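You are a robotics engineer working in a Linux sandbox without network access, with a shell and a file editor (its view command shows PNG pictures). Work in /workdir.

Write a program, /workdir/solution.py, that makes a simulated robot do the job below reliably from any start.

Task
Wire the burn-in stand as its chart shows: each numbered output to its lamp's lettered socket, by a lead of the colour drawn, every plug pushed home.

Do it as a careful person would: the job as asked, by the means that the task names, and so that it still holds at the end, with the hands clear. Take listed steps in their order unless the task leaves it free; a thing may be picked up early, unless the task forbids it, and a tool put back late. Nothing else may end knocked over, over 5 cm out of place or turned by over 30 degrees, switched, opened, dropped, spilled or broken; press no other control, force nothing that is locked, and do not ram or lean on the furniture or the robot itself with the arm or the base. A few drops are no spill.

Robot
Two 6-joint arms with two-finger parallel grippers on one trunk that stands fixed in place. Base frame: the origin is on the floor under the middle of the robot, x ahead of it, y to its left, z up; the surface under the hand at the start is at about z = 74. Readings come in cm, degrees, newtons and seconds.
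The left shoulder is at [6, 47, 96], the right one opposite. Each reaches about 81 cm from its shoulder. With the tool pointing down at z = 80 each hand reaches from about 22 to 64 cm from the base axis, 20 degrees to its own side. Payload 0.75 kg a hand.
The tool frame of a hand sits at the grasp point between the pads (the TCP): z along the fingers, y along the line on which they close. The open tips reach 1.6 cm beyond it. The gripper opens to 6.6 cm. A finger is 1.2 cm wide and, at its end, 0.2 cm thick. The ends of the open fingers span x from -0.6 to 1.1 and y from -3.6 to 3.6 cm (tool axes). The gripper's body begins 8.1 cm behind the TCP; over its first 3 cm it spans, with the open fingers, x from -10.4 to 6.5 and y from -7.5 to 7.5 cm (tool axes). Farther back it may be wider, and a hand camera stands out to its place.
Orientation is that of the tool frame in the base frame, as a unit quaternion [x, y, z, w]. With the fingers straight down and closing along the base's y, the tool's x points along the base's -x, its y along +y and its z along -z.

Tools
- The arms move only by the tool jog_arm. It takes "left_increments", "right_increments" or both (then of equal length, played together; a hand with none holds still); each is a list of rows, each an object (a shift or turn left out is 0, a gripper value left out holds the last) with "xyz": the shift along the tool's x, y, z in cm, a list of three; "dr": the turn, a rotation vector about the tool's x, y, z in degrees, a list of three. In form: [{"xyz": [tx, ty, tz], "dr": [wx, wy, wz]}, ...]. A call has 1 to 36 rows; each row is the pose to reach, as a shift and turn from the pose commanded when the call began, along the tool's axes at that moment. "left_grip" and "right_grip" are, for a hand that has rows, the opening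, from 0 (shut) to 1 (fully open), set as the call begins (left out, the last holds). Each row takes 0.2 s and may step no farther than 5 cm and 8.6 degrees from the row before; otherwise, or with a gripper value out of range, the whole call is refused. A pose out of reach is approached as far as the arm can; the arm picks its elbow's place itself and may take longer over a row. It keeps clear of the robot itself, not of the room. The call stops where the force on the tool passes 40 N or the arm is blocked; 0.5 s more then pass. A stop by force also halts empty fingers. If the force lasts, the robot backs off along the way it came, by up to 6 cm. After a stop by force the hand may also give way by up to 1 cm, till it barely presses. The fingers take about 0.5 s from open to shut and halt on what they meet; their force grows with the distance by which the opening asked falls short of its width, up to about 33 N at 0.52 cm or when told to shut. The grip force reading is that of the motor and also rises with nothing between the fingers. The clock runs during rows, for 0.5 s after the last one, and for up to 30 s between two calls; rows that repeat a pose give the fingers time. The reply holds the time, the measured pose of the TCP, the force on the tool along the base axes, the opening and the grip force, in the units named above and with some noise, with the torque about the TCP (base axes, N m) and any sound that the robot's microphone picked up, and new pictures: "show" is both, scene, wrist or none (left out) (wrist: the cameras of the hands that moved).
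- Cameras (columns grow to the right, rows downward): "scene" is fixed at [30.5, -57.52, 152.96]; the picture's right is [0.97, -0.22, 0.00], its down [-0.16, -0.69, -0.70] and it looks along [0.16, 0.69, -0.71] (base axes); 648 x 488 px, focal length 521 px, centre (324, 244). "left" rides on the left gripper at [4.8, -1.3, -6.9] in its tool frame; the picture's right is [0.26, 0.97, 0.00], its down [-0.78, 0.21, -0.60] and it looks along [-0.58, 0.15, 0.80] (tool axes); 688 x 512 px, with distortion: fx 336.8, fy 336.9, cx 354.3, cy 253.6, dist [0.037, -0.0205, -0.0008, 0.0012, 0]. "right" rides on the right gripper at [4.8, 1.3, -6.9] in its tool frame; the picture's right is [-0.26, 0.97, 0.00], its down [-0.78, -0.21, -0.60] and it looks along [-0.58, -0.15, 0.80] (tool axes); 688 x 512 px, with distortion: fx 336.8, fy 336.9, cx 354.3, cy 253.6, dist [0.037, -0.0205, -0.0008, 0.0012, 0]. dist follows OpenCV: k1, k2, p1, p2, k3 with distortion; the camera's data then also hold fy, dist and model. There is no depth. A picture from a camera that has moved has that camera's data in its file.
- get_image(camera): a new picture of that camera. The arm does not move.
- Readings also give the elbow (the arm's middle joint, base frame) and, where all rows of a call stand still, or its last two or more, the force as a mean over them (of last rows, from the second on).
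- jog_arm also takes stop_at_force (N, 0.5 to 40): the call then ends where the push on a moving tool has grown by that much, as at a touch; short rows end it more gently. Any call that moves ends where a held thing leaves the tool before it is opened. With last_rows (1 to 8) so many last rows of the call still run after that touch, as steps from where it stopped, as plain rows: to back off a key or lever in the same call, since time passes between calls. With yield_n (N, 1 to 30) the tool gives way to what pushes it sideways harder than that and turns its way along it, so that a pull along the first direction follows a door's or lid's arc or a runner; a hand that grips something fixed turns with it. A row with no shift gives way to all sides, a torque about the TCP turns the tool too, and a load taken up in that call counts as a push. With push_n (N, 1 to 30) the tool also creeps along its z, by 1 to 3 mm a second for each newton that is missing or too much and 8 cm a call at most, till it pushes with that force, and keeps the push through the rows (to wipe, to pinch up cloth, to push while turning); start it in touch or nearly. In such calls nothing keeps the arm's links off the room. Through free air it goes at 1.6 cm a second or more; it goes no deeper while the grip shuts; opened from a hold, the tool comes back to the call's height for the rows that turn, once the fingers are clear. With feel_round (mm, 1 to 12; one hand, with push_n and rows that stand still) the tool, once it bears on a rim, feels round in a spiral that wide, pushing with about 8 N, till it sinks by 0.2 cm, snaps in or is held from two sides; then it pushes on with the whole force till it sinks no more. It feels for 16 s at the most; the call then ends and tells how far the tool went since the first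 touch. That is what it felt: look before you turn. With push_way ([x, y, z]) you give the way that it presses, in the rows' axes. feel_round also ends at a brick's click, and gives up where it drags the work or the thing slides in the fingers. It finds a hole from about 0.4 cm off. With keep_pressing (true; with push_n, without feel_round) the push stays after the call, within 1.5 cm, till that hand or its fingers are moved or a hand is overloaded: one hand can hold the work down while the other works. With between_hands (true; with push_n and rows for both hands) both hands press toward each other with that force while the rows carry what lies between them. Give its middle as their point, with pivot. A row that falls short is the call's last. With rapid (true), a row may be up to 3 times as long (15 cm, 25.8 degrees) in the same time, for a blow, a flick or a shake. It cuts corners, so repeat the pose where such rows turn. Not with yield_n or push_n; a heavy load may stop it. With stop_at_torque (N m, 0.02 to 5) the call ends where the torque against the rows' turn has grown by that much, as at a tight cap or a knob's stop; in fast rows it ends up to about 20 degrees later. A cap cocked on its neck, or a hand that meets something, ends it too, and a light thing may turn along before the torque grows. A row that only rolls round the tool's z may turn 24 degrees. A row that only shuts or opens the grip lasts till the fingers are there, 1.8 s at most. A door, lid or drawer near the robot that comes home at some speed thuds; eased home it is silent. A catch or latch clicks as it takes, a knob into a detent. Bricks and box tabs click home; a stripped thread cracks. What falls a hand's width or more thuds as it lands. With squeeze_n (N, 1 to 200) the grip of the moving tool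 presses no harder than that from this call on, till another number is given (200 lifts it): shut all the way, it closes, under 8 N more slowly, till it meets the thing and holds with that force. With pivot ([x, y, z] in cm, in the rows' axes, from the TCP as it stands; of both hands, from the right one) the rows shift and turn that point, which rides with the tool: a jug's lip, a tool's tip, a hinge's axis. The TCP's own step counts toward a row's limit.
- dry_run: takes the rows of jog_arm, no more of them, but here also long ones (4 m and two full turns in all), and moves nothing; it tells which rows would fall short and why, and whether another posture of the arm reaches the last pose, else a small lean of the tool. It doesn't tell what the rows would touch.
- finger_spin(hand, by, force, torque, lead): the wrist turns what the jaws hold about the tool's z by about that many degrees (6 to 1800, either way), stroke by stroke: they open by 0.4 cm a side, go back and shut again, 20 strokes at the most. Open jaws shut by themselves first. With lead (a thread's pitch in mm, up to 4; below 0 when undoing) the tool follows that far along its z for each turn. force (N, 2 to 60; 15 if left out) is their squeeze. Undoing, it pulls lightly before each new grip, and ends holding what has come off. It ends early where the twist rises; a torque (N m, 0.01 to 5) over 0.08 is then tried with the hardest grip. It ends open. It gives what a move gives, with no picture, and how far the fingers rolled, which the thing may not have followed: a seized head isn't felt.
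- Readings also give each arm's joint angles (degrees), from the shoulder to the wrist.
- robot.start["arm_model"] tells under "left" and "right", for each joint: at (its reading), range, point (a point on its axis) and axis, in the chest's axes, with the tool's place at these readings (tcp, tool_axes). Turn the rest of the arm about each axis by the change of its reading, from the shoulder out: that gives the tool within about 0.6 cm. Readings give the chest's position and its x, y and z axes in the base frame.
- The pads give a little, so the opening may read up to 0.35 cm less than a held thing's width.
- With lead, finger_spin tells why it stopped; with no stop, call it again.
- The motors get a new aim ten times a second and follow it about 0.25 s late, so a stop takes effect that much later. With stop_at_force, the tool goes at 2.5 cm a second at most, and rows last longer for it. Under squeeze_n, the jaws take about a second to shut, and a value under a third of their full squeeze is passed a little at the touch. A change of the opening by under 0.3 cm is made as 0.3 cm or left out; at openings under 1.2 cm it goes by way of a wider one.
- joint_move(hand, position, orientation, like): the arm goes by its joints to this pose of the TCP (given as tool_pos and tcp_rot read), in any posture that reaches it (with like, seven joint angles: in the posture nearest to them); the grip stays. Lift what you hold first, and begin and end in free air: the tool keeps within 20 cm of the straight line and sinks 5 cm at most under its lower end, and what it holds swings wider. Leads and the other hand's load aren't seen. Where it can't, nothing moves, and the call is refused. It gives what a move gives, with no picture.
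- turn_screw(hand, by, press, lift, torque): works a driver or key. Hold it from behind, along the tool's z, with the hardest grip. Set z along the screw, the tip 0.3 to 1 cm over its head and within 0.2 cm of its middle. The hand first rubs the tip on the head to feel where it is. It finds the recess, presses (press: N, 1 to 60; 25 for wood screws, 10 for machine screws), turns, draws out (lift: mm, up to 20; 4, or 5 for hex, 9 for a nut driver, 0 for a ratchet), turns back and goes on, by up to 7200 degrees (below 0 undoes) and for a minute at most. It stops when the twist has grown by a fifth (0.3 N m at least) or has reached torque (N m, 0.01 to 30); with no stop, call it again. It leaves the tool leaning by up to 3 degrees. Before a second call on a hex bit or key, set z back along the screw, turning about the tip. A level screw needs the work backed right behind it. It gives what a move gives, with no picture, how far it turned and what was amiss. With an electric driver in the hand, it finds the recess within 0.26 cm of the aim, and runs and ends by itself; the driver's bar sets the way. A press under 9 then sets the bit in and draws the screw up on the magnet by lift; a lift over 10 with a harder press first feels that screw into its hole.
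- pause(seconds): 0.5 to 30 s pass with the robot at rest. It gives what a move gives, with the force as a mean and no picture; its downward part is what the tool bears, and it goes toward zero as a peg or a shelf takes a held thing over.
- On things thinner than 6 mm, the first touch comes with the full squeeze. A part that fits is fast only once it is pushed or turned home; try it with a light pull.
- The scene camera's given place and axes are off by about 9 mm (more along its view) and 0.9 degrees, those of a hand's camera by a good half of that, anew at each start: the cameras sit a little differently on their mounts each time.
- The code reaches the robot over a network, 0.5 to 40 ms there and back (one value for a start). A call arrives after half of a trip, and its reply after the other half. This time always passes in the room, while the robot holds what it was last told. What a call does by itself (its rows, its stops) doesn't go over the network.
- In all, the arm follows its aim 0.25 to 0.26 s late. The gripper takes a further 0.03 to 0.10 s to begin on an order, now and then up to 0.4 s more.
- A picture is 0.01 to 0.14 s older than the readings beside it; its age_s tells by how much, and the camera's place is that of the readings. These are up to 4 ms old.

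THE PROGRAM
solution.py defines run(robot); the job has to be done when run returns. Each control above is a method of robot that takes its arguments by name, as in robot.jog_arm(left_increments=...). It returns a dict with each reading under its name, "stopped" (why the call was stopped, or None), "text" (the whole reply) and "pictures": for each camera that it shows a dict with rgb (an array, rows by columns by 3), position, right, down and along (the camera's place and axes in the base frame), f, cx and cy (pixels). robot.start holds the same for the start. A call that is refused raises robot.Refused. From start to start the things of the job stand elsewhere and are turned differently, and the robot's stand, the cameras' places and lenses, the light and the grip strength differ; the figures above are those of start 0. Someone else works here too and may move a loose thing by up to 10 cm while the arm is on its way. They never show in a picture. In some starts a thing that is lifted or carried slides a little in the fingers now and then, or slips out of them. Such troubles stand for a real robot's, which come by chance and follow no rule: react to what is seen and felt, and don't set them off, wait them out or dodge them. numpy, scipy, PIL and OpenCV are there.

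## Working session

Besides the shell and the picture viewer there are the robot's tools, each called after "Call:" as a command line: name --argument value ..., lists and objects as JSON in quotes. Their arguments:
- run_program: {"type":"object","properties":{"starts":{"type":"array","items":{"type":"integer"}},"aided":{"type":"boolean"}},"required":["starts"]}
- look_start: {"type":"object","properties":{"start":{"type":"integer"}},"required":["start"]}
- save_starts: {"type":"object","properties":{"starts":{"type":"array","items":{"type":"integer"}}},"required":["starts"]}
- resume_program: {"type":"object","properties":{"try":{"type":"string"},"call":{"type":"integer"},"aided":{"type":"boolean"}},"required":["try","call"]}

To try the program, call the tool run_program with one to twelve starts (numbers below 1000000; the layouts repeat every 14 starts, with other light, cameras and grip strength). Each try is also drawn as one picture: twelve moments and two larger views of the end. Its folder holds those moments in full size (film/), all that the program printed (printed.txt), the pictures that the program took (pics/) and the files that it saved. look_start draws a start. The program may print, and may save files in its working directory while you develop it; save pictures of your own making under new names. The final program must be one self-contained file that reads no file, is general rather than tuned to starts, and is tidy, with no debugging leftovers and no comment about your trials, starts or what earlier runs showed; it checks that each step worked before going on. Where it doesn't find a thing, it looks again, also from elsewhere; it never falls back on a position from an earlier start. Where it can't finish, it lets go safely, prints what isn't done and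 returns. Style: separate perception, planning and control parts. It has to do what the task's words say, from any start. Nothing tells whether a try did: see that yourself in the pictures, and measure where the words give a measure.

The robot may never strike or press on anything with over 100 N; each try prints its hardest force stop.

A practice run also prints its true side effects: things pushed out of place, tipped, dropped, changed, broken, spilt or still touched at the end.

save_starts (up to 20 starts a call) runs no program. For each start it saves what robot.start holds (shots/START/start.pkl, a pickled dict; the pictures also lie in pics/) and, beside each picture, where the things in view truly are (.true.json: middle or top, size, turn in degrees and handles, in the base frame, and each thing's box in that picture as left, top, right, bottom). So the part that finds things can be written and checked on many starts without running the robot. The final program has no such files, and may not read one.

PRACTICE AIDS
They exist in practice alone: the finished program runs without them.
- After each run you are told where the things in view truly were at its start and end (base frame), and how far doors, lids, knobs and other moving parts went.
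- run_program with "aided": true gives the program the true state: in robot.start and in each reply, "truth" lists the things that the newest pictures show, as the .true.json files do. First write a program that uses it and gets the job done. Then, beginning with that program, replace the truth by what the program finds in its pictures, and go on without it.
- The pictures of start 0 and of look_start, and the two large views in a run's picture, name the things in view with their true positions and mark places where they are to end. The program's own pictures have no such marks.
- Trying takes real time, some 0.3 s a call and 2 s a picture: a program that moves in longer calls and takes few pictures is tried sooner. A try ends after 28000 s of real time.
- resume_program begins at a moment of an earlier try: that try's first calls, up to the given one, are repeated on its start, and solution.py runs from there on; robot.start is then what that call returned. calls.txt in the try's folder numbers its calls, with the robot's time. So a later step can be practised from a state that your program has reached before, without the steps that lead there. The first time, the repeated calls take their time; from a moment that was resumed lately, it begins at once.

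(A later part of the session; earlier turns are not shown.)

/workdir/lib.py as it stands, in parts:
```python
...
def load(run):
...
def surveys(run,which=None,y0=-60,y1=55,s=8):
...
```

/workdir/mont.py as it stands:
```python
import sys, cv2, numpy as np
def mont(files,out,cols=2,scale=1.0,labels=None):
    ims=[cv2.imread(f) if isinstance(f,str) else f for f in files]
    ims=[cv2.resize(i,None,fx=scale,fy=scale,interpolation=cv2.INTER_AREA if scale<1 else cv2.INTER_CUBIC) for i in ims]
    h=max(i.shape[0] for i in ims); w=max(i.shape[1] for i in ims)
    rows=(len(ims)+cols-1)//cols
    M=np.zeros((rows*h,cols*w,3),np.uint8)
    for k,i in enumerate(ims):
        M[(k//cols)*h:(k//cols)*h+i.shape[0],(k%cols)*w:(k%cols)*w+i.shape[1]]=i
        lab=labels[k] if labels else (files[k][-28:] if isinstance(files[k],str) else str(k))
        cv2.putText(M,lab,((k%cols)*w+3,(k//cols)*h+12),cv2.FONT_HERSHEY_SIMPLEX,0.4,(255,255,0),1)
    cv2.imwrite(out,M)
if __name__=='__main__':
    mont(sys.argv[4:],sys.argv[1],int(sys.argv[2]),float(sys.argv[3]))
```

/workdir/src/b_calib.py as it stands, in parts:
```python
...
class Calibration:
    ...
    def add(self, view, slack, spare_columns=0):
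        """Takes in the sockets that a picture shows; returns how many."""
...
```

```bash
cd /workdir && cat src/b_calib.py
```

```text
# ---------------------------------------------------------------- perception: stand and calibration

def find_dots(rgb):
    """Dark round spots on a light ground: rows of column, row and half-length in pixels."""
    grey = rgb.astype(np.float32).mean(2)
    disc = cv2.getStructuringElement(cv2.MORPH_ELLIPSE, (33, 33))
    ground = cv2.morphologyEx(cv2.GaussianBlur(grey, (0, 0), 0.7), cv2.MORPH_CLOSE, disc)
    dark = (grey < 0.62 * ground) & (ground > 45)
    count, labels, stats, _ = cv2.connectedComponentsWithStats(dark.astype(np.uint8))
    dots = []
    for label in range(1, count):
        x, y, w, h, area = stats[label]
        inside = min(x, y) >= 3 and x + w + 3 <= grey.shape[1] and y + h + 3 <= grey.shape[0]
        if area < 5 or max(w, h) > 40 or not inside:
            continue
        window = np.s_[y - 2:y + h + 2, x - 2:x + w + 2]
        spot = labels[window] == label
        spread = np.linalg.eigvalsh(np.cov(np.nonzero(spot), bias=True) + np.eye(2) / 12)
        if area < 0.95 * 4 * np.pi * np.sqrt(spread.prod()) or spread[1] > 5 * spread[0]:
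            continue
        weight = np.clip(0.85 - grey[window] / ground[window], 0, 1) * ndimage.binary_dilation(spot, np.ones((3, 3)))
        row, column = ndimage.center_of_mass(weight)
        dots.append((x - 2 + column, y - 2 + row, 2 * np.sqrt(spread[1])))
    return np.array(dots).reshape(-1, 3)


def match_dots(camera, dots, points, slack):
    """Pairs points with dots, for a camera whose aim may be off by slack degrees.

    Returns the indices of the points, their pixels and the camera pose that fits them, or None.
    """
    if len(dots) < 3:
        return None
    local = apply(inverse(camera.pose), points)
    expected, seen = unit(local), unit(camera.local_rays(dots[:, :2]))
    bore = 2 * dots[None, :, 2] * local[:, 2:] / camera.matrix[0, 0]
    near = expected @ seen.T > np.cos(np.radians(slack))
    pairs = np.argwhere(near & (np.abs(bore / SOCKET_BORE - 1.1) < 0.4))
    best_score, best = 0.0, []
    for (i, j), (k, m) in itertools.combinations(pairs, 2):
        if i == k or j == m:
            continue
        a, b = expected[[i, k]], seen[[j, m]]
        aim = orthonormal(b.T @ a + np.outer(np.cross(*b), np.cross(*a)))
        if np.linalg.norm(rotvec(aim)) > slack:
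            continue
        miss = np.degrees(np.linalg.norm(expected[pairs[:, 0]] @ aim.T - seen[pairs[:, 1]], axis=1))
        chosen = {pairs[n, 0]: n for n in np.argsort(-miss) if miss[n] < 1.5}
        score = sum(2 - miss[n] for n in chosen.values())
        if score > best_score:
            best_score, best = score, [pairs[n] for n in chosen.values()]
    while len(best) >= 3:
        index, pixels = [i for i, _ in best], dots[[j for _, j in best], :2]

        def residuals(step):
            error = camera.pixels(apply(inverse(moved(camera.pose, step)), points[index])) - pixels
            return np.r_[np.nan_to_num(error.ravel(), nan=99) / 0.08, step[:3] / (0.25 * slack), step[3:] / (0.5 * slack)]

        fit = least_squares(residuals, np.zeros(6), method="lm")
        error = 0.08 * np.linalg.norm(fit.fun[:-6].reshape(-1, 2), axis=1)
        if error.max() < 0.3 and np.abs(fit.fun[-6:]).max() < 2.5:
            return index, pixels, moved(camera.pose, fit.x)
        best.pop(int(error.argmax()))
    return None


def finger_edge(grey, start, end, outward, reach):
    """The straight edge of a dark finger near the line start-end, as a line in homogeneous pixels."""
    normal = unit([start[1] - end[1], end[0] - start[0]])
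    normal = normal * np.sign(normal @ outward)
    offsets = np.arange(-reach, reach + 0.1, 0.25)
    along = np.linspace(0.15, 0.85, 24)[:, None] * (end - start) + start
    grid = along[:, None] + offsets[None, :, None] * normal
    profile = ndimage.map_coordinates(grey, [grid[..., 1], grid[..., 0]], order=1, mode="nearest")
    slope = np.clip(ndimage.gaussian_filter1d(profile, 3, axis=1, order=1), 0, None)
    found = along + offsets[slope.argmax(1), None] * normal
    dx, dy, x, y = cv2.fitLine(found.astype(np.float32), cv2.DIST_L1, 0, 0.01, 0.01).ravel()
    return np.array([-dy, dx, dy * x - dx * y])


def find_finger_corners(cameras, mount, opening):
    """Pixels of the end corners of both open fingers, from pictures with changing backgrounds."""
    grey = np.max([camera.rgb for camera in cameras], 0).astype(np.float32).mean(2)
    camera = cameras[0]
    outlines = []
    for sign in (-1, 1):
        near, far = (FINGER_CORNERS + [0, opening / 2, 0]) * [1, sign, 1]
        outline = np.array([near + [0.8, sign * 1.0, -3.0], near, far, far + [-0.6, 0, -3.0]])
        outlines.append(camera.pixels(apply(inverse(mount), outline)))
    found = []
    for outline in outlines:
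        inner = outline.mean(0)
        normals = []
        for a, b in zip(outline, outline[1:]):
            normal = unit([a[1] - b[1], b[0] - a[0]])
            normals.append(normal * np.sign(normal @ (a - inner)))
        spots = np.concatenate([a + np.linspace(0.1, 0.9, 8)[:, None] * (b - a) for a, b in zip(outline, outline[1:])])
        across = np.repeat(normals, 8, axis=0)
        shifts = np.mgrid[-45:46:1.5, -45:46:1.5].reshape(2, -1).T
        sides = [ndimage.map_coordinates(grey, np.moveaxis((spots + side * across)[None] + shifts[:, None], -1, 0)[::-1],
                                         order=1, mode="nearest") for side in (3, -3)]
        outline = outline + shifts[np.mean(np.log(sides[0] + 5) - np.log(sides[1] + 5), 1).argmax()]
        lines = [finger_edge(grey, a, b, normal, 9) for a, b, normal in zip(outline, outline[1:], normals)]
        for first, second in zip(lines, lines[1:]):
            corner = np.cross(first, second)
            found.append(corner[:2] / corner[2])
    return np.array(found)


class Calibration:
    """The stand's place and each arm's joint and camera offsets, fitted to all sightings of sockets."""

    ARM_SPREAD = np.r_[1.0, 1.0, 1.0, 3.0, 3.0, 5.0, [0.4] * 3, [0.5] * 3, [0.1] * 3]

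    def __init__(self):
        self.place = None
        self.errors = {side: np.zeros(15) for side in SIDES}
        self.sightings = {side: [] for side in SIDES}
        self.fingers = {}
        self.middle = 0.0

    @staticmethod
    def stand_pose(place):
        return pose(turn([0, 0, place[3]]), place[:3])

    @property
    def stand(self):
        return self.stand_pose(self.place)

    @property
    def table(self):
        return self.place[2] - OUTPUT_HEIGHT

    def socket(self, row, column):
        return apply(self.stand, socket_point(row, column))

    def offsets(self, side):
        return self.errors[side][:6]

    @staticmethod
    def true_poses(errors, axes, points, read_poses):
        """True camera poses for a stack of readings."""
        frames = read_poses @ pose(turn(errors[9:12]), errors[6:9])
        for j in reversed(range(6)):
            joint = np.tile(np.eye(4), (len(frames), 1, 1))
            joint[:, :3, :3] = Rotation.from_rotvec(axes[:, j] * errors[j], degrees=True).as_matrix()
            joint[:, :3, 3] = points[:, j] - np.einsum("nij,nj->ni", joint[:, :3, :3], points[:, j])
            frames = joint @ frames
        return frames

    def aim(self, view):
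        """Sets the pose of a hand's picture to the best estimate."""
        view.pose = self.true_poses(self.errors[view.side], view.axes[None], view.points[None], view.read_pose[None])[0]

    def mount(self, view):
        """The true pose of a hand's camera in the tool frame."""
        return self.true_mount(self.errors[view.side], view)

    @staticmethod
    def true_mount(errors, view):
        return shifted(view.read_mount @ pose(turn(errors[9:12]), errors[6:9]), -errors[12:])

    def finger_shift(self, side):
        """Where the fingers' frame lies in the tool frame of the arm's model."""
        return pose(position=self.errors[side][12:])

    def search(self, view, table):
        """First guess of the stand's place, up to whole columns; True if the socket rows were seen."""
        dots = find_dots(view.rgb)
        lattice = np.array([socket_point(row, column) for row in (0, 1) for column in range(-6, COLUMNS + 6)])
        best = None
        for x, y in itertools.product(np.arange(44.0, 62.0, 3.0), np.arange(0.0, COLUMN_PITCH, 3.0)):
            place = np.array([x, y, table + OUTPUT_HEIGHT, 0.0])
            match = match_dots(view, dots, lattice + place[:3], 12.0)
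            if match is None or min(np.bincount(np.array(match[0]) * 2 // len(lattice), minlength=2)) < 2:
                continue
            step = difference(match[2], view.pose)
            rank = (len(match[0]), -np.linalg.norm(step[:3]))
            if best is None or rank > best[0]:
                best = rank, place - np.r_[step[:2], 0, 0]
        if best is not None and best[0][0] >= 5:
            self.place = best[1]
        return self.place is not None

    def add(self, view, slack, spare_columns=0):
        """Takes in the sockets that a picture shows; returns how many."""
        self.aim(view)
        names = [(row, column) for row in (0, 1) for column in range(-spare_columns, COLUMNS + spare_columns)]
        points = np.array([socket_point(*name) for name in names])
        match = match_dots(view, find_dots(view.rgb), apply(self.stand, points), slack)
        if match is None or (slack > 3 and len(match[0]) < 4):
            return 0
        self.sightings[view.side].append((view, np.array(names)[match[0]], match[1]))
        return len(match[0])

    def columns_seen(self):
        return sorted({int(column) for side in SIDES for _, names, _ in self.sightings[side] for _, column in names})

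    def renumber(self, first):
        """Makes the given column the stand's first."""
        self.place[:3] = apply(self.stand, [0, -first * COLUMN_PITCH, 0])
        for side in SIDES:
            for _, names, _ in self.sightings[side]:
                names[:, 1] -= first

    def solve(self):
        data = {}
        for side, sightings in self.sightings.items():
            if sightings:
                views = [view for view, _, _ in sightings]
                data[side] = (views[0], np.array([v.axes for v in views]), np.array([v.points for v in views]),
                              np.array([v.read_pose for v in views]),
                              np.concatenate([[n] * len(s[1]) for n, s in enumerate(sightings)]),
                              np.array([socket_point(*name) for s in sightings for name in s[1]]),
                              np.concatenate([s[2] for s in sightings]))
        start = np.concatenate([self.place] + [self.errors[side] for side in SIDES])

        def residuals(values):
            parts = [(values[:4] - start[:4]) / 5.0]
            for side, errors in zip(SIDES, values[4:].reshape(2, 15)):
                parts.append(errors / self.ARM_SPREAD)
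                if side not in data:
                    continue
                lens, axes, points, read_poses, which, sockets, pixels = data[side]
                frames = self.true_poses(errors, axes, points, read_poses)[which]
                offsets = apply(self.stand_pose(values[:4]), sockets) - frames[:, :3, 3]
                parts.append((lens.pixels(np.einsum("nij,ni->nj", frames[:, :3, :3], offsets)) - pixels).ravel() / 0.6)
                if side in self.fingers:
                    view, corners, seen = self.fingers[side]
                    mount = self.true_mount(errors, view)
                    parts.append((view.pixels(apply(inverse(mount), corners)) - seen).ravel() / 0.8)
            return np.nan_to_num(np.concatenate(parts), nan=99.0)

        fit = least_squares(residuals, start, loss="soft_l1", f_scale=2.0, max_nfev=30)
        self.place = fit.x[:4]
        self.errors = dict(zip(SIDES, fit.x[4:].reshape(2, 15)))
        return fit

    def add_fingers(self, views, opening):
        corners = np.concatenate([(FINGER_CORNERS + [0, opening / 2, 0]) * [1, sign, 1] for sign in (-1, 1)])
        self.fingers[views[0].side] = views[0], corners, find_finger_corners(views, views[0].read_mount, opening)


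class HandView(Camera):
    """A picture of a hand's camera, with the arm's posture when it was taken."""

    def __init__(self, reply, side, chain):
        super().__init__(reply["pictures"][side])
        self.side = side
        self.opening = reply[side + "_width"]
        _, self.axes, self.points = chain.forward(np.array(reply[side + "_joint angles"])[chain.used])
        self.read_mount = inverse(read_tool(reply, side)) @ self.read_pose
        self.maps = colour_maps(self.rgb)


def read_tool(reply, side):
    return pose(Rotation.from_quat(reply[side + "_tcp_rot"]).as_matrix(), reply[side + "_tool_pos"])
```

```bash
cd /workdir && cat src/c_leads.py
```

```text
# ---------------------------------------------------------------- perception: plugs and cords

def ramp(value, low, high):
    return np.clip((value - low) / (high - low), 0, 1).astype(np.float32)


def colour_maps(rgb):
    """Four maps from 0 to 1: red, yellow, black, and clear (not hidden by a gripper)."""
    red, green, blue = np.moveaxis(cv2.GaussianBlur(rgb.astype(np.float32), (0, 0), 0.6), 2, 0)
    total = red + green + blue + 10
    redness, yellowness = (red - green) / total, (green - blue) / total
    warm = ramp(redness + yellowness, 0.16, 0.34)
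    yellow = ramp(yellowness - 0.45 * redness, 0.03, 0.09)
    black = ramp(cv2.GaussianBlur(redness, (0, 0), 1.0), -0.10, -0.05) * (1 - warm) * ramp(total, 260, 190)
    hidden = cv2.morphologyEx((black > 0.5).astype(np.uint8), cv2.MORPH_OPEN, np.ones((9, 9), np.uint8))
    clear = np.maximum(1 - cv2.dilate(hidden, np.ones((3, 3), np.uint8)), warm > 0.9)
    return np.dstack([warm * (1 - yellow), warm * yellow, black, clear]).astype(np.float32)


def evidence(views, points):
    """How well the pictures bear out red, yellow and black at points in space, and how many pictures see each."""
    flat = np.reshape(points, (-1, 3))
    grid = np.resize(flat, (-(-len(flat) // 1000), 1000, 3))
    hits, seen = np.zeros((2, len(flat), 3))
    for view in views:
        values = view.sample(view.maps, grid).reshape(-1, 4)[:len(flat)]
        hits += values[:, :3]
        seen[:, :2] += values[:, 3:] * (1 - 0.7 * values[:, 1::-1])
        seen[:, 2] += np.maximum(values[:, 2], values[:, 3])
    share = np.clip((hits + 0.05) / (seen + 0.15), 0, 1)
    return share.reshape(np.shape(points)), seen[:, :2].max(1).reshape(np.shape(points)[:-1])


class Plug:
    def __init__(self, colour, frame, quality=1.0, socket=None):
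        self.colour, self.frame, self.quality, self.socket = colour, frame, quality, socket
        self.mate, self.cord, self.doubt = None, None, np.inf

    @property
    def centre(self):
        return self.frame[:3, 3]

    @property
    def heading(self):
        return heading_of(self.frame[:3, 0])

    @property
    def tail(self):
        return apply(self.frame, [BOOT_END, 0, 0])


def cone(near, far):
    """Rim points of a cone along a plug's axis, between two pairs of x and radius."""
    angles = np.radians(np.arange(0, 360, 30))
    return np.array([(x, radius * np.cos(a), radius * np.sin(a)) for x, radius in (near, far) for a in angles])


BODY_CORE = np.array(list(itertools.product((-1, 1), repeat=3))) * (BODY_HALF - BODY_BEVEL)
BOOT = cone((-BODY_HALF[0], 0.45), (BOOT_END, 0.31))
CORD_START = cone((BOOT_END, 0.33), (BOOT_END - 1.5, 0.6))


def outline_distance(view, frame, shape, pixels):
    """Signed distance of pixels from the outline of a convex shape, in cm at the shape."""
    outline = view.project(apply(frame, shape))
    if np.isnan(outline).any():
        return np.full(len(pixels), 9.0)
    outline = outline[cv2.convexHull(outline.astype(np.float32), returnPoints=False).ravel()]
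    edges = np.roll(outline, -1, 0) - outline
    ways = unit(edges)
    normals = ways[:, ::-1] * [1, -1]
    beyond = pixels @ normals.T - (outline * normals).sum(1)
    along = pixels @ ways.T - (outline * ways).sum(1)
    past = along - np.clip(along, 0, (edges * ways).sum(1))
    distance = np.where(beyond.max(1) > 0, np.sqrt((beyond ** 2 + past ** 2).min(1)), beyond.max(1))
    return distance * apply(inverse(view.pose), frame[:3, 3])[2] / view.matrix[0, 0]


def body_distance(view, frame, pixels):
    """Signed distance of pixels from the part of a plug's body that its boot leaves in sight."""
    distance = outline_distance(view, frame, BODY_CORE, pixels) - BODY_BEVEL
    if apply(inverse(frame), view.pose[:3, 3])[0] < -BODY_HALF[0]:
        distance = np.maximum(distance, -outline_distance(view, frame, BOOT, pixels))
    return distance


def body_samples(view, colour, frame, band):
    """Pixels on and around a plug's body, with their colour values and weights."""
    centre, depth = view.project(frame[:3, 3]), apply(inverse(view.pose), frame[:3, 3])[2]
    if np.isnan(centre).any() or depth < 4:
        return None
    scale = view.matrix[0, 0] / depth
    reach, stride = int((2.0 + band) * scale), max(1, int(0.07 * scale))
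    pixels = np.mgrid[-reach:reach + 1:stride, -reach:reach + 1:stride].reshape(2, -1).T + centre.astype(int)
    pixels = pixels[((pixels >= 0) & (pixels < view.rgb.shape[1::-1])).all(1)]
    pixels = pixels[outline_distance(view, frame, BODY_CORE, pixels) < band]
    values = view.maps[pixels[:, 1], pixels[:, 0]]
    weights = values[:, 3] * (1 - 0.8 * values[:, 2])
    if weights.sum() < 30:
        return None
    weights[outline_distance(view, frame, BOOT, pixels) < 0.15] = 1
    weights *= (1 - values[:, 1 - colour]) * (outline_distance(view, frame, CORD_START, pixels) > 0)
    return view, pixels.astype(float), values[:, colour], weights * stride / scale


def fit_body(views, colour, frame, spread, bands=(0.8, 0.3)):
    """Fits a plug's body to its outlines. spread: how far it may shift and turn, along and about its own axes.

    Returns the pose, how well the outlines match (0 to 1) and the area that was compared.
    """
    spread, step = np.asarray(spread, float), np.zeros(6)
    match = area = 0.0

    def placed(values):
        return frame @ pose(turn(values[3:] * spread[3:]), values[:3] * spread[:3])

    for band in bands:
        samples = [s for s in (body_samples(view, colour, placed(step), band) for view in views) if s is not None]
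        if not samples:
            return frame, 0.0, 0.0
        seen, weights = (np.concatenate([s[n] for s in samples]) for n in (2, 3))

        def drawn(values):
            distance = np.concatenate([body_distance(s[0], placed(values), s[1]) for s in samples])
            return 0.5 - 0.5 * np.tanh(distance / (0.2 * band))

        def residuals(values):
            return np.r_[(drawn(values) - seen) * weights / 0.04, values]

        step = least_squares(residuals, step, xtol=1e-3, ftol=1e-3, max_nfev=15).x
        model = drawn(step)
        area = model @ weights ** 2
        match = np.minimum(model, seen) @ weights ** 2 / max(np.maximum(model, seen) @ weights ** 2, 1e-6)
    return placed(step), match, area


def plug_likeness(views, colour, frames):
    """How much the pictures look like a plug at each pose: a body with a gap and then a cord behind it."""
    body = [(x, y, 0) for x in (-1, -0.5, 0, 0.5, 1) for y in (-0.4, 0, 0.4)]
    flanks = [(x, y, 0) for x in (-0.8, 0, 0.8) for y in (-1.15, 1.15)]
    ends = [(x, y, 0) for x in (-1.9, 1.9) for y in (-0.45, 0, 0.45)]
    cord = [(x, y, z) for x in (-2.7, -3.2) for y in (-0.25, 0, 0.25) for z in (-0.2, 0.2)]
    points = np.einsum("nij,mj->nmi", frames[:, :3, :3], body + flanks + ends + cord) + frames[:, None, :3, 3]
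    share = evidence(views, points)[0][..., colour]
    body, flanks, ends, cord = np.split(share, np.cumsum([len(body), len(flanks), len(ends)]), axis=1)
    return body.mean(1) - 0.3 * flanks.mean(1) - 0.4 * ends.mean(1) - 0.3 * (1 - cord.reshape(-1, 2, 6).max(2).mean(1))


def find_plugs(views, low, high):
    """The plugs in a box of space whose floor is the table."""
    levels = low[2] + np.array([0.7, 1.4, 2.2, 3.0, 3.8, 4.7, 5.6, 6.5, 7.6, 8.8])
    grid = np.stack(np.meshgrid(np.arange(low[0], high[0], 0.33), np.arange(low[1], high[1], 0.33), levels, indexing="ij"), -1)
    share, seen = evidence(views, grid)
    handicap = 0.01 * (grid[..., 2] - low[2]) + 0.3 * (seen < 1.5) * (grid[..., 2] > low[2] + 2)
    tries = np.array([pose(plug_rotation(heading), [x, y, 0]) for heading in range(0, 360, 15)
                      for x in (-0.7, -0.35, 0, 0.35, 0.7) for y in (-0.7, -0.35, 0, 0.35, 0.7)])
    found = []
    for colour in range(len(COLOURS)):
        solid = ndimage.uniform_filter(share[..., colour], (3, 3, 1)) + 0.3 * ndimage.uniform_filter(share[..., colour], (7, 7, 1))
        solid -= handicap
        peaks = (solid > 0.88) & (solid == ndimage.maximum_filter(solid, (5, 5, 3)))
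        for spot in grid[peaks][np.argsort(-solid[peaks])][:60]:
            if any(np.linalg.norm(spot - plug.centre) < 1.2 and plug.quality > 0.7 for plug in found):
                continue
            frames = pose(position=spot) @ tries
            likeness = plug_likeness(views, colour, frames)
            if likeness.max() < 0.55:
                continue
            aloft = spot[2] > low[2] + 1.6
            frame, match, area = fit_body(views, colour, frames[likeness.argmax()], [0.6, 0.6, 0.4, 5, 30 if aloft else 8, 15])
            quality = min(match, plug_likeness(views, colour, frame[None])[0])
            if quality > 0.55 and area > 1.5:
                found.append(Plug(colour, frame, quality))
    plugs = []
    for plug in sorted(found, key=lambda p: -p.quality):
        apart = all(np.linalg.norm(plug.centre - other.centre) > 1.2 for other in plugs)
        if apart and own_sightings(views, plug, plugs) >= (2 if plug.centre[2] > low[2] + 2 else 1):
            plugs.append(plug)
    return plugs


def own_sightings(views, plug, others):
    """In how many pictures a plug shows where none of the others does."""
    count = 0
    for view in views:
        pixel = view.project(plug.centre[None])
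        if view.sample(view.maps, plug.centre[None, None])[0, 0, plug.colour] > 0.5:
            count += all(outline_distance(view, other.frame, BODY_CORE, pixel)[0] > 0 for other in others)
    return count


def trace_cord(views, plug, ends, table):
    """Follows a plug's cord by a beam search; gives for each of the other plugs the cost and the way to it."""
    stride, beam = 0.75, 300
    turns = np.radians([(a, b) for a in (-38, -24, -11, 0, 11, 24, 38) for b in (-24, -11, 0, 11, 24)])
    bend_cost = (turns ** 2).sum(1) * 1.5
    paths = np.array([[apply(plug.frame, [BOOT_END, y, z])] for y in (-0.2, 0, 0.2) for z in (-0.3, 0, 0.3)])
    ways, costs = np.tile(-plug.frame[:3, 0], (len(paths), 1)), np.zeros(len(paths))
    best = [(np.inf, None)] * len(ends)
    for count in range(1, int((CORD_LENGTH + 3) / stride)):
        across = unit(np.cross([0.01, 0, 1], ways))
        new_ways = unit(ways[:, None] + np.tan(turns[:, :1]) * across[:, None] + np.tan(turns[:, 1:]) * np.cross(ways, across)[:, None])
        spots = paths[:, None, -1] + stride * new_ways
        height = spots[..., 2] - table
        new_costs = (costs[:, None] + bend_cost - np.log(0.1 + 0.9 * evidence(views, spots)[0][..., plug.colour])
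                     + 0.01 * height + 5 * (height < -0.1)).ravel()
        spots, new_ways = spots.reshape(-1, 3), new_ways.reshape(-1, 3)
        order = np.argsort(new_costs)[:beam * 12]
        cells = np.round(np.column_stack([spots[order] / [0.35, 0.35, 0.5], new_ways[order] * 2.5])).astype(np.int64)
        kept = order[np.sort(np.unique(cells @ 1021 ** np.arange(6), return_index=True)[1])[:beam]]
        paths = np.concatenate([paths[kept // len(turns)], spots[kept, None]], 1)
        ways, costs = new_ways[kept], new_costs[kept]
        for n, end in enumerate(ends):
            gap = end.tail - paths[:, -1]
            along = gap @ end.frame[:3, 0]
            aside = np.linalg.norm(gap - along[:, None] * end.frame[:3, 0], axis=1)
            total = (costs + (aside / 0.4) ** 2 + 6 * (1 - ways @ end.frame[:3, 0]) + 99 * ((along < 0) | (along > 2 * stride))
                     + ((count * stride + along - CORD_LENGTH) / 0.8) ** 2)
            if total.min() < best[n][0]:
                best[n] = total.min(), np.vstack([paths[total.argmin()], end.tail])
    return best


def pairings(items):
    """All ways to pair up some of the items."""
    if len(items) < 2:
        yield []
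        return
    yield from pairings(items[1:])
    for n in range(1, len(items)):
        for rest in pairings(items[1:n] + items[n + 1:]):
            yield [(items[0], items[n])] + rest


def pair_plugs(views, plugs, table):
    """Gives each plug the mate and the cord that best explain the pictures, where there is one."""
    for colour in range(len(COLOURS)):
        group = [plug for plug in plugs if plug.colour == colour][:10]
        links = {}
        for plug in group:
            ends = [end for end in group if end is not plug]
            links.update(zip([(plug, end) for end in ends], trace_cord(views, plug, ends, table)))
        gains = {(a, b): 40 - min(links[a, b][0], links[b, a][0]) for a, b in links}
        for a, b in max(pairings(group), key=lambda pairs: sum(gains[pair] for pair in pairs)):
            if links[b, a][0] < links[a, b][0]:
                a, b = b, a
            a.mate, b.mate, a.cord, b.cord = b, a, links[a, b][1], links[a, b][1][::-1]
            a.doubt = b.doubt = links[a, b][0]


def read_chart(views, stand):
    """The chart's lines as (output, lamp, colour), or None if they can't all be made out."""
    heights = np.linspace(CHART_HEIGHTS[0], CHART_HEIGHTS[-1], 30)
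    places = ((COLUMNS - 1) / 2 - np.arange(COLUMNS)) * CHART_PITCH
    lines = np.zeros((COLUMNS, COLUMNS, len(heights), 3))
    share = np.interp(heights, CHART_HEIGHTS, (0, 0, 1, 1))
    lines[..., 1], lines[..., 2] = places[:, None, None] * (1 - share) + places[None, :, None] * share, heights
    best = None
    for shift in itertools.product((-1, -0.5, 0, 0.5, 1), (-0.6, -0.3, 0, 0.3, 0.6), (-0.6, 0, 0.6)):
        chart = stand @ pose(turn([0, CHART_TILT, 0]), CHART_ORIGIN + shift)
        share, seen = evidence(views, apply(chart, lines))
        scores = (share[..., :2] * np.minimum(seen, 1)[..., None]).mean(2)
        outputs, lamps = linear_sum_assignment(-scores.max(2))
        drawn = scores[outputs, lamps]
        if best is None or drawn.max(1).sum() > best[0].max(1).sum():
            best = drawn, outputs, lamps
    drawn, outputs, lamps = best
    if drawn.max(1).min() < 0.6:
        return None
    return [(int(output), int(lamp), int(colour)) for output, lamp, colour in zip(outputs, lamps, drawn.argmax(1))]


def socket_shift(view, stand, socket):
    """How far, along the stand's face, a picture shows a socket from where it is expected; None if it isn't seen."""
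    dots = find_dots(view.rgb)
    if len(dots) == 0:
        return None
    mouth, rays = apply(stand, socket_point(*socket)), view.rays(dots[:, :2])
    depths = (mouth - view.pose[:3, 3]) @ stand[:3, 0] / (rays @ stand[:3, 0])
    shifts = view.pose[:3, 3] + depths[:, None] * rays - mouth
    bores = 2 * dots[:, 2] * depths / view.matrix[0, 0]
    misses = np.linalg.norm(shifts, axis=1) + 9 * (np.abs(bores / SOCKET_BORE - 1) > 0.3)
    return shifts[misses.argmin()] if misses.min() < 0.7 else None
```

View /workdir/start0/pics/000_scene.png

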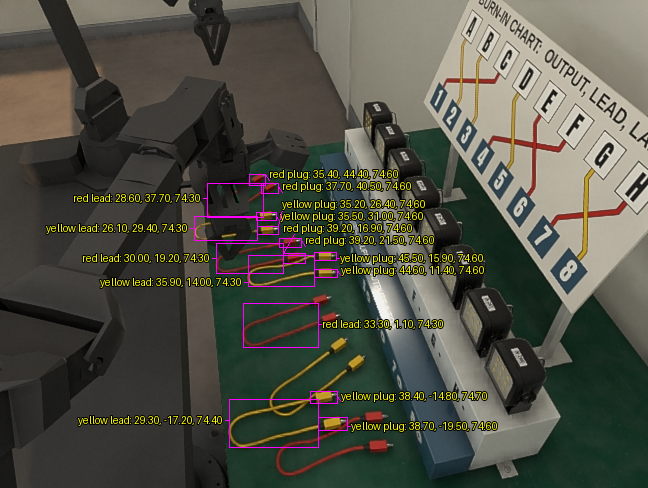

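```bash
cd /workdir && ls runs && for d in runs/008_*; do echo == $d; grep -v -E '^(left|right) \[' $d/notes.txt | cut -c1-230 | head -48; done | head -150
```

```text
002_start1
003_start0
004_start0
004_start14
005_start8
006_start0
007_start11
007_start2
007_start3
007_start6
008_start0
008_start2
008_start3
008_start6
== runs/008_start0
calibrated [9, 7, 3, 4, 5, 9, 6, 5, 8, 8, 3, 0, 5, 5, 7, 4, 5, 4] [0, 1, 2, 3, 4, 5, 6, 7] [51.14  6.12 76.94 -0.3 ] {'left': array([-0.56,  0.06, -0.14,  2.63, -2.16,  2.08,  0.54,  0.1 , -0.18, -0.22,  0.45, -0.26,  0.  ,  0.1 ,
chart [(0, 2, 0), (1, 0, 1), (2, 1, 1), (3, 5, 0), (4, 3, 1), (5, 4, 0), (6, 7, 0), (7, 6, 1)]
survey 6 loose 10 paired 8
wire red [36.11 44.29 74.74] 29 -> (0, 0) [51.31 37.62 76.94] call 29
over left 40 0.84 [ 39.3  -15.08 151.85 117.37 -45.37 -63.84] [ 39.67 -15.12 151.86 117.17 -45.57 -63.77]
 approach 1 [ 0.39  0.39 -0.41 -2.84  0.95  0.12] 0.93 3.1 z 0.39
 approach 2 [ 0.28  0.32 -0.29 -2.86  2.02  0.31] 0.91 5.7 z 0.51
 down [-0.11 -0.04 -0.1  -0.04  0.19 -0.45] [-6.  -1.4  6.6]
 shut 1.18 [ 0.05 -0.32 -0.11 -0.4   0.11 -0.31]
 held [-0.18  0.02  0.24 -1.79 -1.22 -0.76] 0.87 2.2 1.18
 aim [0.   0.03 0.03] [-1.   0.   1.3]
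 held [ 0.02 -0.01 -0.   -1.48 -0.49 -0.11] 0.88 2.2 1.18
 mouth [-0.07  0.08  0.    1.36  0.54  0.55] [ 18.62  25.24 128.59  50.13 -16.95 -35.63]
 push snap [0.96, 0.21, 0.11] [-0.08  0.04  0.15  0.46 -3.42  0.25] [-10.25, 2.56, 4.2] 5.6 and): it sank and bears again, or is held from
survey 6 loose 7 paired 6
wire red [42.49 42.44 74.78] 90 -> (1, 2) [57.21 19.59 82.74] call 50
over left 35 0.2 [ 30.36  22.22  99.25 -32.51  81.25 131.89] [ 30.43  22.08  99.6  -32.64  81.35 131.82]
 approach 1 [ 0.    0.51 -0.46 -2.2  -1.62 -2.09] 0.93 3.1 z 0.38
 approach 2 [-0.01  0.48 -0.4  -2.37 -2.22 -2.34] 0.91 6.1 z 0.43
 down [ 0.11 -0.09 -0.2  -0.15 -0.04 -0.28] [-1.5 -1.5  5.7]
 shut 1.18 [-0.04 -0.04 -0.2  -0.49  0.    0.38]
 held [-0.14  0.07  0.09 -1.    0.84 -0.96] 0.87 2.1 1.18
 aim [-0.   -0.03  0.03] [-1.2  0.2  0.5]
 held [ 0.08  0.03 -0.03 -0.31 -0.36 -0.01] 0.87 2.2 1.18
 mouth [-0.04 -0.04 -0.11  0.46  0.22  0.17] [ 37.43  33.31  91.99 -43.36  32.95  70.09]
 push None [0.0, -0.29, -0.16] [ 0.46  0.52 -0.79  1.89  0.45  0.99] [-11.35, 1.19, -0.55] 17.5 
SETBACK the plug did not snap in
survey 7 loose 11 paired 8
wire yellow [35.86 26.27 74.71] -4 -> (0, 1) [51.26 28.62 76.94] call 72
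over left 35 0.2 [ 53.94  -8.67 143.89 -62.48  33.35 100.55] [ 57.01  -7.52 141.95 -59.98  35.46 100.48]
 approach 1 [ 0.43  0.04 -0.42 -3.82  3.01 -1.69] 0.92 3.6 z 0.34
 approach 2 [ 0.2   0.03 -0.23 -0.73  4.22 -0.97] 0.9 6.6 z 0.53
 down [-1.99 -1.05 -0.86 -0.16  2.27 -0.82] [1.6 3.4 9.8]
 shut 0.41 [-1.53 -0.53 -0.7   0.28  1.93  0.07]
SETBACK the fingers did not close on the plug alone
survey 8 loose 13 paired 8
wire yellow [34.69 27.06 74.57] 5 -> (0, 2) [51.21 19.62 76.94] call 89
over left 35 0.2 [ 58.08  -6.63 140.49 -56.66  41.63 105.95] [ 60.67  -5.59 139.13 -53.67  43.38 105.36]
 approach 1 [ 0.42  0.06 -0.34 -4.69  0.32 -0.5 ] 0.93 3.7 z 0.29
 approach 2 [ 0.19  0.01 -0.11 -1.46  2.06  0.26] 0.9 6.7 z 0.52
 down [-1.72 -0.93 -0.82  0.22  1.99 -1.05] [ 0.7  2.7 11.2]
 shut 0.0 [-1.74 -0.53 -0.83 -0.36  2.01  1.3 ]
SETBACK the fingers did not close on the plug alone
survey 8 loose 15 paired 14
wire red [39.95 21.43 74.64] 0 -> (0, 3) [51.17 10.62 76.94] call 107
over left 35 0.2 [ 55.95   3.87 128.63 -60.09  39.2  102.26] [ 57.34   4.67 127.68 -58.46  39.54 101.66]
 approach 1 [ 0.22  0.03 -0.16  0.89  4.72 -0.36] 0.9 3.2 z 0.53
 approach 2 [ 0.23  0.03 -0.17  0.88  4.83 -0.39] 0.9 6.3 z 0.52
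== runs/008_start2
calibrated [9, 7, 5, 4, 6, 7, 6, 5, 6, 8, 3, 0, 5, 5, 7, 5, 5, 5] [0, 1, 2, 3, 4, 5, 6, 7] [50.86  6.91 76.96  0.81] {'left': array([-1.09, -0.26,  0.39,  0.98,  0.08, -0.49, -0.32, -0.09,  0.17,  0.08,  0.27, -0.45, -0.01, -0.01,
chart [(0, 2, 0), (1, 0, 1), (2, 1, 1), (3, 5, 0), (4, 3, 1), (5, 4, 0), (6, 7, 0), (7, 6, 1)]
survey 6 loose 11 paired 10
wire red [35.04 40.75 74.73] 24 -> (0, 0) [50.42 38.4  76.96] call 29
over left 40 0.7 [ 51.41 -13.97 153.9  112.85 -50.36 -53.74] [ 51.43 -13.39 153.29 113.07 -50.25 -54.28]
 approach 1 [ 0.48  0.28 -0.45 -4.4   4.24  0.78] 0.93 3.2 z 0.32
 approach 2 [ 0.31  0.19 -0.33 -5.25  5.    0.94] 0.92 6.1 z 0.44
 down [-0.16  0.03 -0.18 -0.02  0.2  -0.11] [-1.5 -0.1  1.9]
 shut 1.2 [ 0.01 -0.15 -0.1  -0.34  0.37 -0.07]
 held [ 0.07  0.01  0.23 -0.96 -0.63 -0.86] 0.9 2.3 1.19
 aim [ 0.   -0.04  0.02] [-0.9 -0.4  0.9]
 held [-0.01  0.02  0.   -0.58 -0.4  -0.19] 0.92 2.2 1.19
 mouth [-0.13  0.13 -0.12  0.51  0.47  0.71] [ 18.26  23.92 131.71  43.8  -18.65 -27.88]
 push None [0.08, -1.02, 0.24] [ 0.37  1.27 -0.7   0.98  1.2   0.66] [-10.9, 1.35, 1.88] 14.6 
SETBACK the plug did not snap in
survey 7 loose 10 paired 10
wire yellow [43.71 27.2  74.72] 19 -> (0, 1) [50.54 29.41 76.96] call 51
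over left 35 0.2 [ 51.43   9.53 121.62 -57.22  47.75 109.41] [ 51.45   8.97 122.81 -57.86  48.81 110.78]
 approach 1 [ 0.54  0.27 -0.51 -3.95  3.98 -1.3 ] 0.94 3.6 z 0.24
 approach 2 [ 0.52  0.27 -0.49 -4.03  4.32 -1.36] 0.93 7.2 z 0.26
 down [-0.77  0.83 -1.5   0.47  1.58  0.22] [-11.4   4.9  23. ]
   STOPPED 55 stopped in row 3 (left hand): the force on the tool passed its limit at 40 N (the readings are from after the stop); the commanded pose is now the measured one
 shut 0.0 [-0.93  0.77 -1.61  0.39  1.6   0.21]
SETBACK the fingers did not close on the plug alone
survey 8 loose 14 paired 12
wire yellow [43.95 27.24 74.69] 19 -> (0, 2) [50.67 20.41 76.96] call 68
over left 35 0.2 [ 50.9   10.   121.42 -56.32  48.2  108.7 ] [ 50.35   8.88 122.04 -55.61  48.04 107.9 ]
 approach 1 [ 0.51  0.23 -0.49 -3.83  2.32 -1.01] 0.93 3.5 z 0.24
 approach 2 [ 0.49  0.22 -0.45 -4.03  2.59 -1.03] 0.93 7.1 z 0.27
 down [-0.01  0.05 -0.3   0.3   0.08  0.25] [-0.3  0.2  5.4]
 shut 1.19 [-0.13  0.12 -0.27 -0.31  0.49 -0.14]
 held [-0.64 -0.04  0.47 -0.58  1.58  1.79] 0.79 2.3 1.19
 aim [-0.    0.02  0.04] [-1.5  1.   1. ]
 held [ 0.37  0.02 -0.04 -1.41 -5.34 -0.31] 0.9 2.5 1.19
 mouth [-0.36  0.11  0.07  1.8   5.26  0.43] [ 41.49  33.7  108.22 -71.71  24.4  103.82]
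 push snap [0.93, 0.07, -0.16] [-0.28  0.03  0.05  1.26  3.12  0.56] [-10.15, 4.77, -0.2] 3.5 and): it sank and bears again, or is held from
survey 5 loose 9 paired 10
wire yellow [42.65 31.69 74.54] 20 -> (1, 1) [56.54 29.49 82.76] call 89
over left 35 0.2 [ 46.12   2.67 130.04 -58.03  44.58 109.03] [ 46.73   2.84 130.74 -58.29  44.59 109.02]
 approach 1 [ 0.32  0.2  -0.25 -5.47  1.65  0.14] 0.91 3.4 z 0.33
 approach 2 [ 0.3   0.19 -0.21 -5.73  2.13  0.3 ] 0.91 6.7 z 0.37
 down [-0.64  0.45 -0.63  0.38  1.05  0.68] [-0.1 -0.2  7.1]
 shut 1.19 [-0.41  0.07 -0.51  0.34  1.07 -0.65]
 held [-1.26 -0.47  0.93 -1.01  9.26 -2.93] 0.71 1.9 1.18
 aim None [-3.5  1.7  1.1]
 held [ 0.58 -0.05 -0.22  0.84 -2.84  1.19] 0.68 1.5 1.18
 mouth [ 0.06  0.31  0.99 -1.47  1.66 -0.46] [ 28.59  27.44 110.59 -83.    22.09 105.73]
 push None [-0.04, 0.87, 0.48] [ 1.4  -0.55  0.5  -0.69  4.39 -1.6 ] [-12.18, 0.26, -2.2] 10.6 
== runs/008_start3
calibrated [9, 5, 5, 5, 6, 6, 5, 5, 4, 9, 3, 4, 6, 6, 7, 7, 0, 4] [0, 1, 2, 3, 4, 5, 6, 7] [50.24  6.34 76.98  0.28] {'left': array([ 1.22,  0.29, -0.03, -3.93,  0.58,  0.26,  0.11,  0.51,  0.72,  0.09,  0.47, -0.34, -0.1 , -0.11,
chart [(0, 2, 0), (1, 0, 1), (2, 1, 1), (3, 5, 0), (4, 3, 1), (5, 4, 0), (6, 7, 0), (7, 6, 1)]
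survey 6 loose 8 paired 8
wire red [35.92 41.94 74.64] -17 -> (0, 0) [50.09 37.84 76.98] call 29
over left 40 0.9 [  -0.57  -28.99  162.46 -116.11  -13.22  104.17] [  -0.83  -28.86  162.03 -117.6   -13.02  105.1 ]
 approach 1 [ 0.38 -0.11 -0.33 -0.99  2.1   0.04] 0.93 3.3 z 0.34
 approach 2 [ 0.33 -0.12 -0.28 -1.86  2.61 -0.21] 0.91 6.5 z 0.38
 down [ 0.01  0.12 -0.13 -0.17  0.21  0.09] [-10.6   4.3  16.6]
 shut 1.21 [ 0.01  0.33 -0.12  0.32  0.4   1.26]
 held [-0.04 -0.06  0.04 -1.3   0.57 -1.33] 0.89 2.3 1.19
 aim [-0.    0.04 -0.05] [-0.8  0.6  1.4]
 held [-0.02  0.03  0.01 -0.91  0.08 -0.25] 0.9 2.4 1.19
 mouth [ 0.05 -0.   -0.1   0.81 -0.14  0.29] [ 19.36  24.01 132.87  43.64 -20.95 -27.06]
 push None [0.13, -0.87, 0.2] [ 0.34  1.09 -0.65  0.5  -0.54  0.19] [-10.81, 1.04, 0.53] 18.0 
SETBACK the plug did not snap in
end 135.4 45 cpu 9.110015388
== runs/008_start6
calibrated [6, 0, 0, 6, 3, 8, 4, 5, 3, 10, 7, 5, 7, 8, 8, 5, 6, 5] [0, 1, 2, 3, 4, 5, 6, 7] [50.19 -8.62 76.82  0.15] {'left': array([-0.73, -0.41,  0.38,  1.6 ,  1.14, -3.02, -0.61, -0.1 ,  0.5 , -0.67,  0.11,  0.36,  0.07, -0.09
chart [(0, 2, 0), (1, 0, 1), (2, 1, 1), (3, 5, 0), (4, 3, 1), (5, 4, 0), (6, 7, 0), (7, 6, 1)]
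survey 6 loose 10 paired 8
wire red [41.62 32.29 74.45] 36 -> (0, 0) [50.1  22.88 76.82] call 29
over left 35 0.2 [ 48.37   7.07 123.36 -46.87  55.94 113.9 ] [ 48.46   8.   122.09 -47.59  56.78 114.35]
 approach 1 [ 0.5   0.54 -0.31 -3.1  -0.04  0.21] 0.94 3.3 z 0.32
 approach 2 [ 0.41  0.46 -0.21 -3.94  0.29  0.14] 0.93 6.4 z 0.42
 down [-0.26  0.11 -0.26  0.37  0.46 -0.4 ] [-5.5  1.3  7.3]
 shut 1.19 [-0.1   0.08 -0.2  -0.56  0.32  0.92]
 held [ 0.05 -0.09  0.19 -1.26 -0.17 -0.28] 0.92 2.5 1.19
 aim None [-1.9  1.4  1.5]
 held [ 0.01  0.02  0.01 -1.26  0.55  0.27] 0.92 2.5 1.19
 mouth [-0.05 -0.08 -0.09  0.88  0.04 -0.04] [ 39.87  30.67 113.11 -72.72  24.02 103.55]
 push snap [0.94, 0.09, 0.15] [-0.36 -0.12  0.13 -0.01 -3.29  0.24] [-9.0, 2.86, 3.54] 7.9 and): it sank and bears again, or is held from
survey 6 loose 7 paired 8
wire red [44.65 28.48 74.58] 60 -> (1, 2) [56.15  4.89 82.62] call 50
over left 35 0.2 [ 48.88  26.99  92.79 -39.47  79.03 123.16] [ 48.62  26.99  92.74 -38.99  78.64 122.83]
 approach 1 [ 0.45  0.68 -0.4  -4.    1.19 -2.84] 0.93 3.3 z 0.35
 approach 2 [ 0.4   0.62 -0.37 -4.61  0.81 -3.18] 0.92 6.6 z 0.38
 down [-0.09 -0.04 -0.27 -0.42  0.16  0.22] [-1.8  1.3  8.7]
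 shut 1.19 [-0.05 -0.04 -0.25 -0.19  0.01  0.01]
 held [ 0.06  0.06  0.09 -0.58 -1.66  0.43] 0.91 2.5 1.19
 aim None [-2.1  3.2  0.2]
 held [-0.1   0.    0.02 -0.85  0.43  0.02] 0.92 2.4 1.19
 mouth [ 0.28 -0.16  0.64  0.67 -0.6  -0.03] [ 49.58  51.01  58.41 -32.38  52.44  64.76]
 push snap [1.05, 0.6, -0.76] [-0.52 -0.08  0.28  0.74 -3.13  2.78] [-11.42, 0.7, 0.19] 17.2 and): it sank and bears again, or is held from
survey 7 loose 10 paired 8
wire yellow [35.5  12.19 74.62] -11 -> (0, 1) [50.13 13.88 76.82] call 73
over left 35 0.2 [ 68.32   9.88 118.91 -51.5   40.72  93.58] [ 67.04   9.21 119.   -49.35  40.59  91.27]
 approach 1 [ 0.58  0.09 -0.55 -2.83  1.47 -0.86] 0.93 3.6 z 0.25
 approach 2 [ 0.5   0.1  -0.44 -1.85  2.05 -0.62] 0.92 7.1 z 0.36
 down [-0.06 -0.1  -0.16 -0.36  0.36  0.18] [-1.3  0.2  5.5]
 shut 1.19 [-0.28  0.1  -0.17  0.41  0.34 -0.27]
 held [ 0.07  0.16  0.08 -1.09 -1.15  0.64] 0.91 2.6 1.19
```

```bash
cd /workdir && cat > tmp/a.py <<'E'
import pickle
log=pickle.load(open('runs/008_start2/log.pkl','rb'))
seen=set()
for i,(n,kw,r) in enumerate(log):
    ks=tuple(sorted(r.keys()))
    if ks not in seen:
        seen.add(ks); print(i,n,[k for k in kw],'\n',r.get('text','')[:1500],'\n')
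E
python3 tmp/a.py | cut -c1-400 | head -120
```

```text
0 start [] 
 time: 0.0
left_tool_pos: [32.84, 25.86, 107.91]
left_tcp_rot: [0.002, 1.0, 0.005, -0.007]
left_wrist_force: [0.7, 0.0, 0.2]
left_wrist_torque: [-0.01, 0.0, -0.01]
left_width: 6.6
left_grip_force: 0.1
left_joint angles: [38.2, -2.7, 0.0, 89.5, 0.0, 94.2, 37.9]
left_elbow: [9.6, 44.2, 126.2]
right_tool_pos: [28.69, -2.09, 103.93]
right_tcp_rot: [-0.003, 1.0, -0.01, -0.006]
right_wrist_force: [0.1, 0.2, 0.1]
right_wrist_torque: [0.02, -0.03, 0.0]
right_width: 6.6
right_grip_force: 0.0
right_joint angles: [63.2, 33.2, 0.0, 45.1, 0.1, 103.1, 62.8]
right_elbow: [15.69, -27.9, 117.79]
chest position: [0.01, 0.01, 95.99]
chest axes: [[1.0, 0.0, 0.0], [0.0, 1.0, 0.0], [0.0, 0.0, 1.0]] 

1 jog_arm ['left_increments', 'left_grip'] 
 time: 2.0
left_tool_pos: [27.99, 37.95, 104.05]
left_tcp_rot: [0.001, 1.0, -0.002, 0.001]
left_wrist_force: [1.7, -1.1, 1.1]
left_wrist_torque: [-0.02, 0.02, 0.06]
left_width: 6.6
left_grip_force: 0.1
left_joint angles: [22.2, -23.0, 0.0, 116.6, 0.2, 86.2, 22.1]
left_elbow: [0.21, 49.41, 125.89]
right_tool_pos: [28.69, -2.05, 103.92]
right_tcp_rot: [-0.003, 1.0, -0.01, -0.006]
right_wrist_force: [0.6, 2.7, 1.4]
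right_wrist_torque: [-0.02, 0.03, -0.03]
right_width: 6.6
right_grip_force: 0.2
right_joint angles: [63.2, 33.2, 0.0, 45.2, 0.1, 102.9, 62.8]
right_elbow: [15.69, -27.9, 117.79]
left joints allow a turn about the tool's z of: [190.0, -150.0]
chest position: [0.01, 0.01, 95.99]
chest axes: [[1.0, 0.0, 0.0], [0.0, 1.0, 0.0], [0.0, 0.0, 1.0]] 

2 jog_arm ['right_increments', 'right_grip'] 
 time: 5.5
left_tool_pos: [27.96, 37.98, 104.02]
left_tcp_rot: [0.001, 1.0, -0.002, 0.0]
left_wrist_force: [1.3, -1.3, 1.3]
left_wrist_torque: [0.0, 0.03, 0.01]
left_width: 6.6
left_grip_force: 0.0
left_joint angles: [22.2, -23.0, 0.0, 116.7, 0.2, 86.2, 22.1]
left_elbow: [0.21, 49.41, 125.89]
right_tool_pos: [27.96, -38.08, 103.96]
right_tcp_rot: [-0.002, 1.0, 0.009, 0.001]
right_wrist_force: [1.4, 1.0, 1.7]
right_wrist_torque: [-0.05, 0.05, -0.02]
right_width: 6.6
right_grip_force: 0.0
right_joint angles: [21.4, -23.3, 0.0, 117.1, 0.9, 85.8, 21.1]
right_elbow: [0.11, -49.3, 125.91]
right joints allow a turn about the tool's z of: [150.0, -190.0]
chest position: [0.01, 0.01, 95.99]
chest axes: [[1.0, 0.0, 0.0], [0.0, 1.0, 0.0], [0.0, 0.0, 1.0]] 

34 jog_arm ['left_increments', 'left_grip'] 
 time: 96.6
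left_tool_pos: [34.9, 39.96, 75.8]
left_tcp_rot: [-0.193, 0.917, 0.07, 0.343]
left_wrist_force: [1.4, 0.5, 4.4]
left_mean force: [2.55, 0.67, 4.39]
left_wrist_torque: [0.01, 0.01, -0.01]
left_width: 1.2
left_grip_force: 31.5
left_joint angles: [35.9, 24.7, 0.0, 149.8, 65.3, -38.3, -7.4]
left_elbow: [20.5, 36.49, 120.8]
right_tool_pos: [26.98, -39.39, 103.92]
right_tcp_rot: [0.009, 1.0, -0.017, -0.019]
right_wrist_force: [1.6, 0.4, 0.2]
right_mean force: [0.47, 0.47, 0.02]
right_wrist_torque: [-0.03, -0.03, -0.02]
right_width: 6.6
right_grip_force: 0.0
right_joint angles: [20.9, -23.8, 0.0, 117.6, -1.1, 89.0, 22.0]
right_elbow: [-0.19, -49.39, 125.89]
left joints allow a turn about the tool's z of: [160.0, -180.0]
chest position: [0.01, 0.01, 95.99]
chest axes: [[1.0, 0.0, 0.0], [0.0, 1.0, 0.0], [0.0, 0.0, 1.0]] 

41 jog_arm ['push_n', 'push_way', 'feel_round', 'left_increments'] 
 time: 121.0
left_tool_pos: [48.16, 35.98, 78.96]
left_tcp_rot: [0.006, 0.937, 0.002, 0.35]
left_wrist_force: [-7.8, 1.9, 3.6]
left_mean force: [-10.9, 1.35, 1.88]
left_wrist_torque: [0.0, 0.01, 0.03]
left_width: 1.19
left_grip_force: 30.8
left_joint angles: [20.7, 24.2, 0.0, 129.3, 47.4, -18.3, -30.8]
left_elbow: [22.59, 40.72, 120.91]
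right_tool_pos: [26.96, -39.42, 103.93]
right_tcp_rot: [0.009, 1.0, -0.017, -0.018]
right_wrist_force: [1.4, 0.1, 0.9]
right_mean force: [0.31, 0.33, -0.03]
right_wrist_torque: [-0.01, -0.02, -0.02]
right_width: 6.6
right_grip_force: 0.0
right_joint angles: [20.9, -23.8, 0.0, 117.6, -1.0, 89.0, 21.9]
right_elbow: [-0.2, -49.41, 125.8]
left joints allow a turn about the tool's z of: [140.0, -200.0]
the left tool went since the first touch: [0.08, -1.02, 0.24]
chest position: [-0.01, 0.01, 95.99]
chest axes: [[1.0, 0.0, 0.0002], [0.0, 1.0, 0.0], [-0.0002, 0.0, 1.0]] 

55 jog_arm ['left_increments'] 
 time: 159.2
left_tool_pos: [44.47, 25.49, 77.16]
left_tcp_rot: [-0.135, 0.933, 0.037, 0.331]
left_wrist_force: [-1.7, -0.8, 4.4]
left_wrist_torque: [0.02, 0.06, 0.02]
```

```bash
cd /workdir && ls runs/008_start6 runs/008_start6/film | head -40; python3 -c "
exec(open('lib.py').read())
ims=surveys('008_start6',s=6)
print(len(ims))
mont(ims[:8],'tmp/m.png',2,1.0,None)
"
```

```text
runs/008_start6:
calls.txt
film
film.png
kept.pkl
log.pkl
notes.txt
pics
printed.txt
solution.py

runs/008_start6/film:
00_0s.png
01_21s.png
02_49s.png
03_71s.png
04_97s.png
05_118s.png
06_152s.png
07_196s.png
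08_254s.png
09_304s.png
10_380s.png
11_438s.png
7
```

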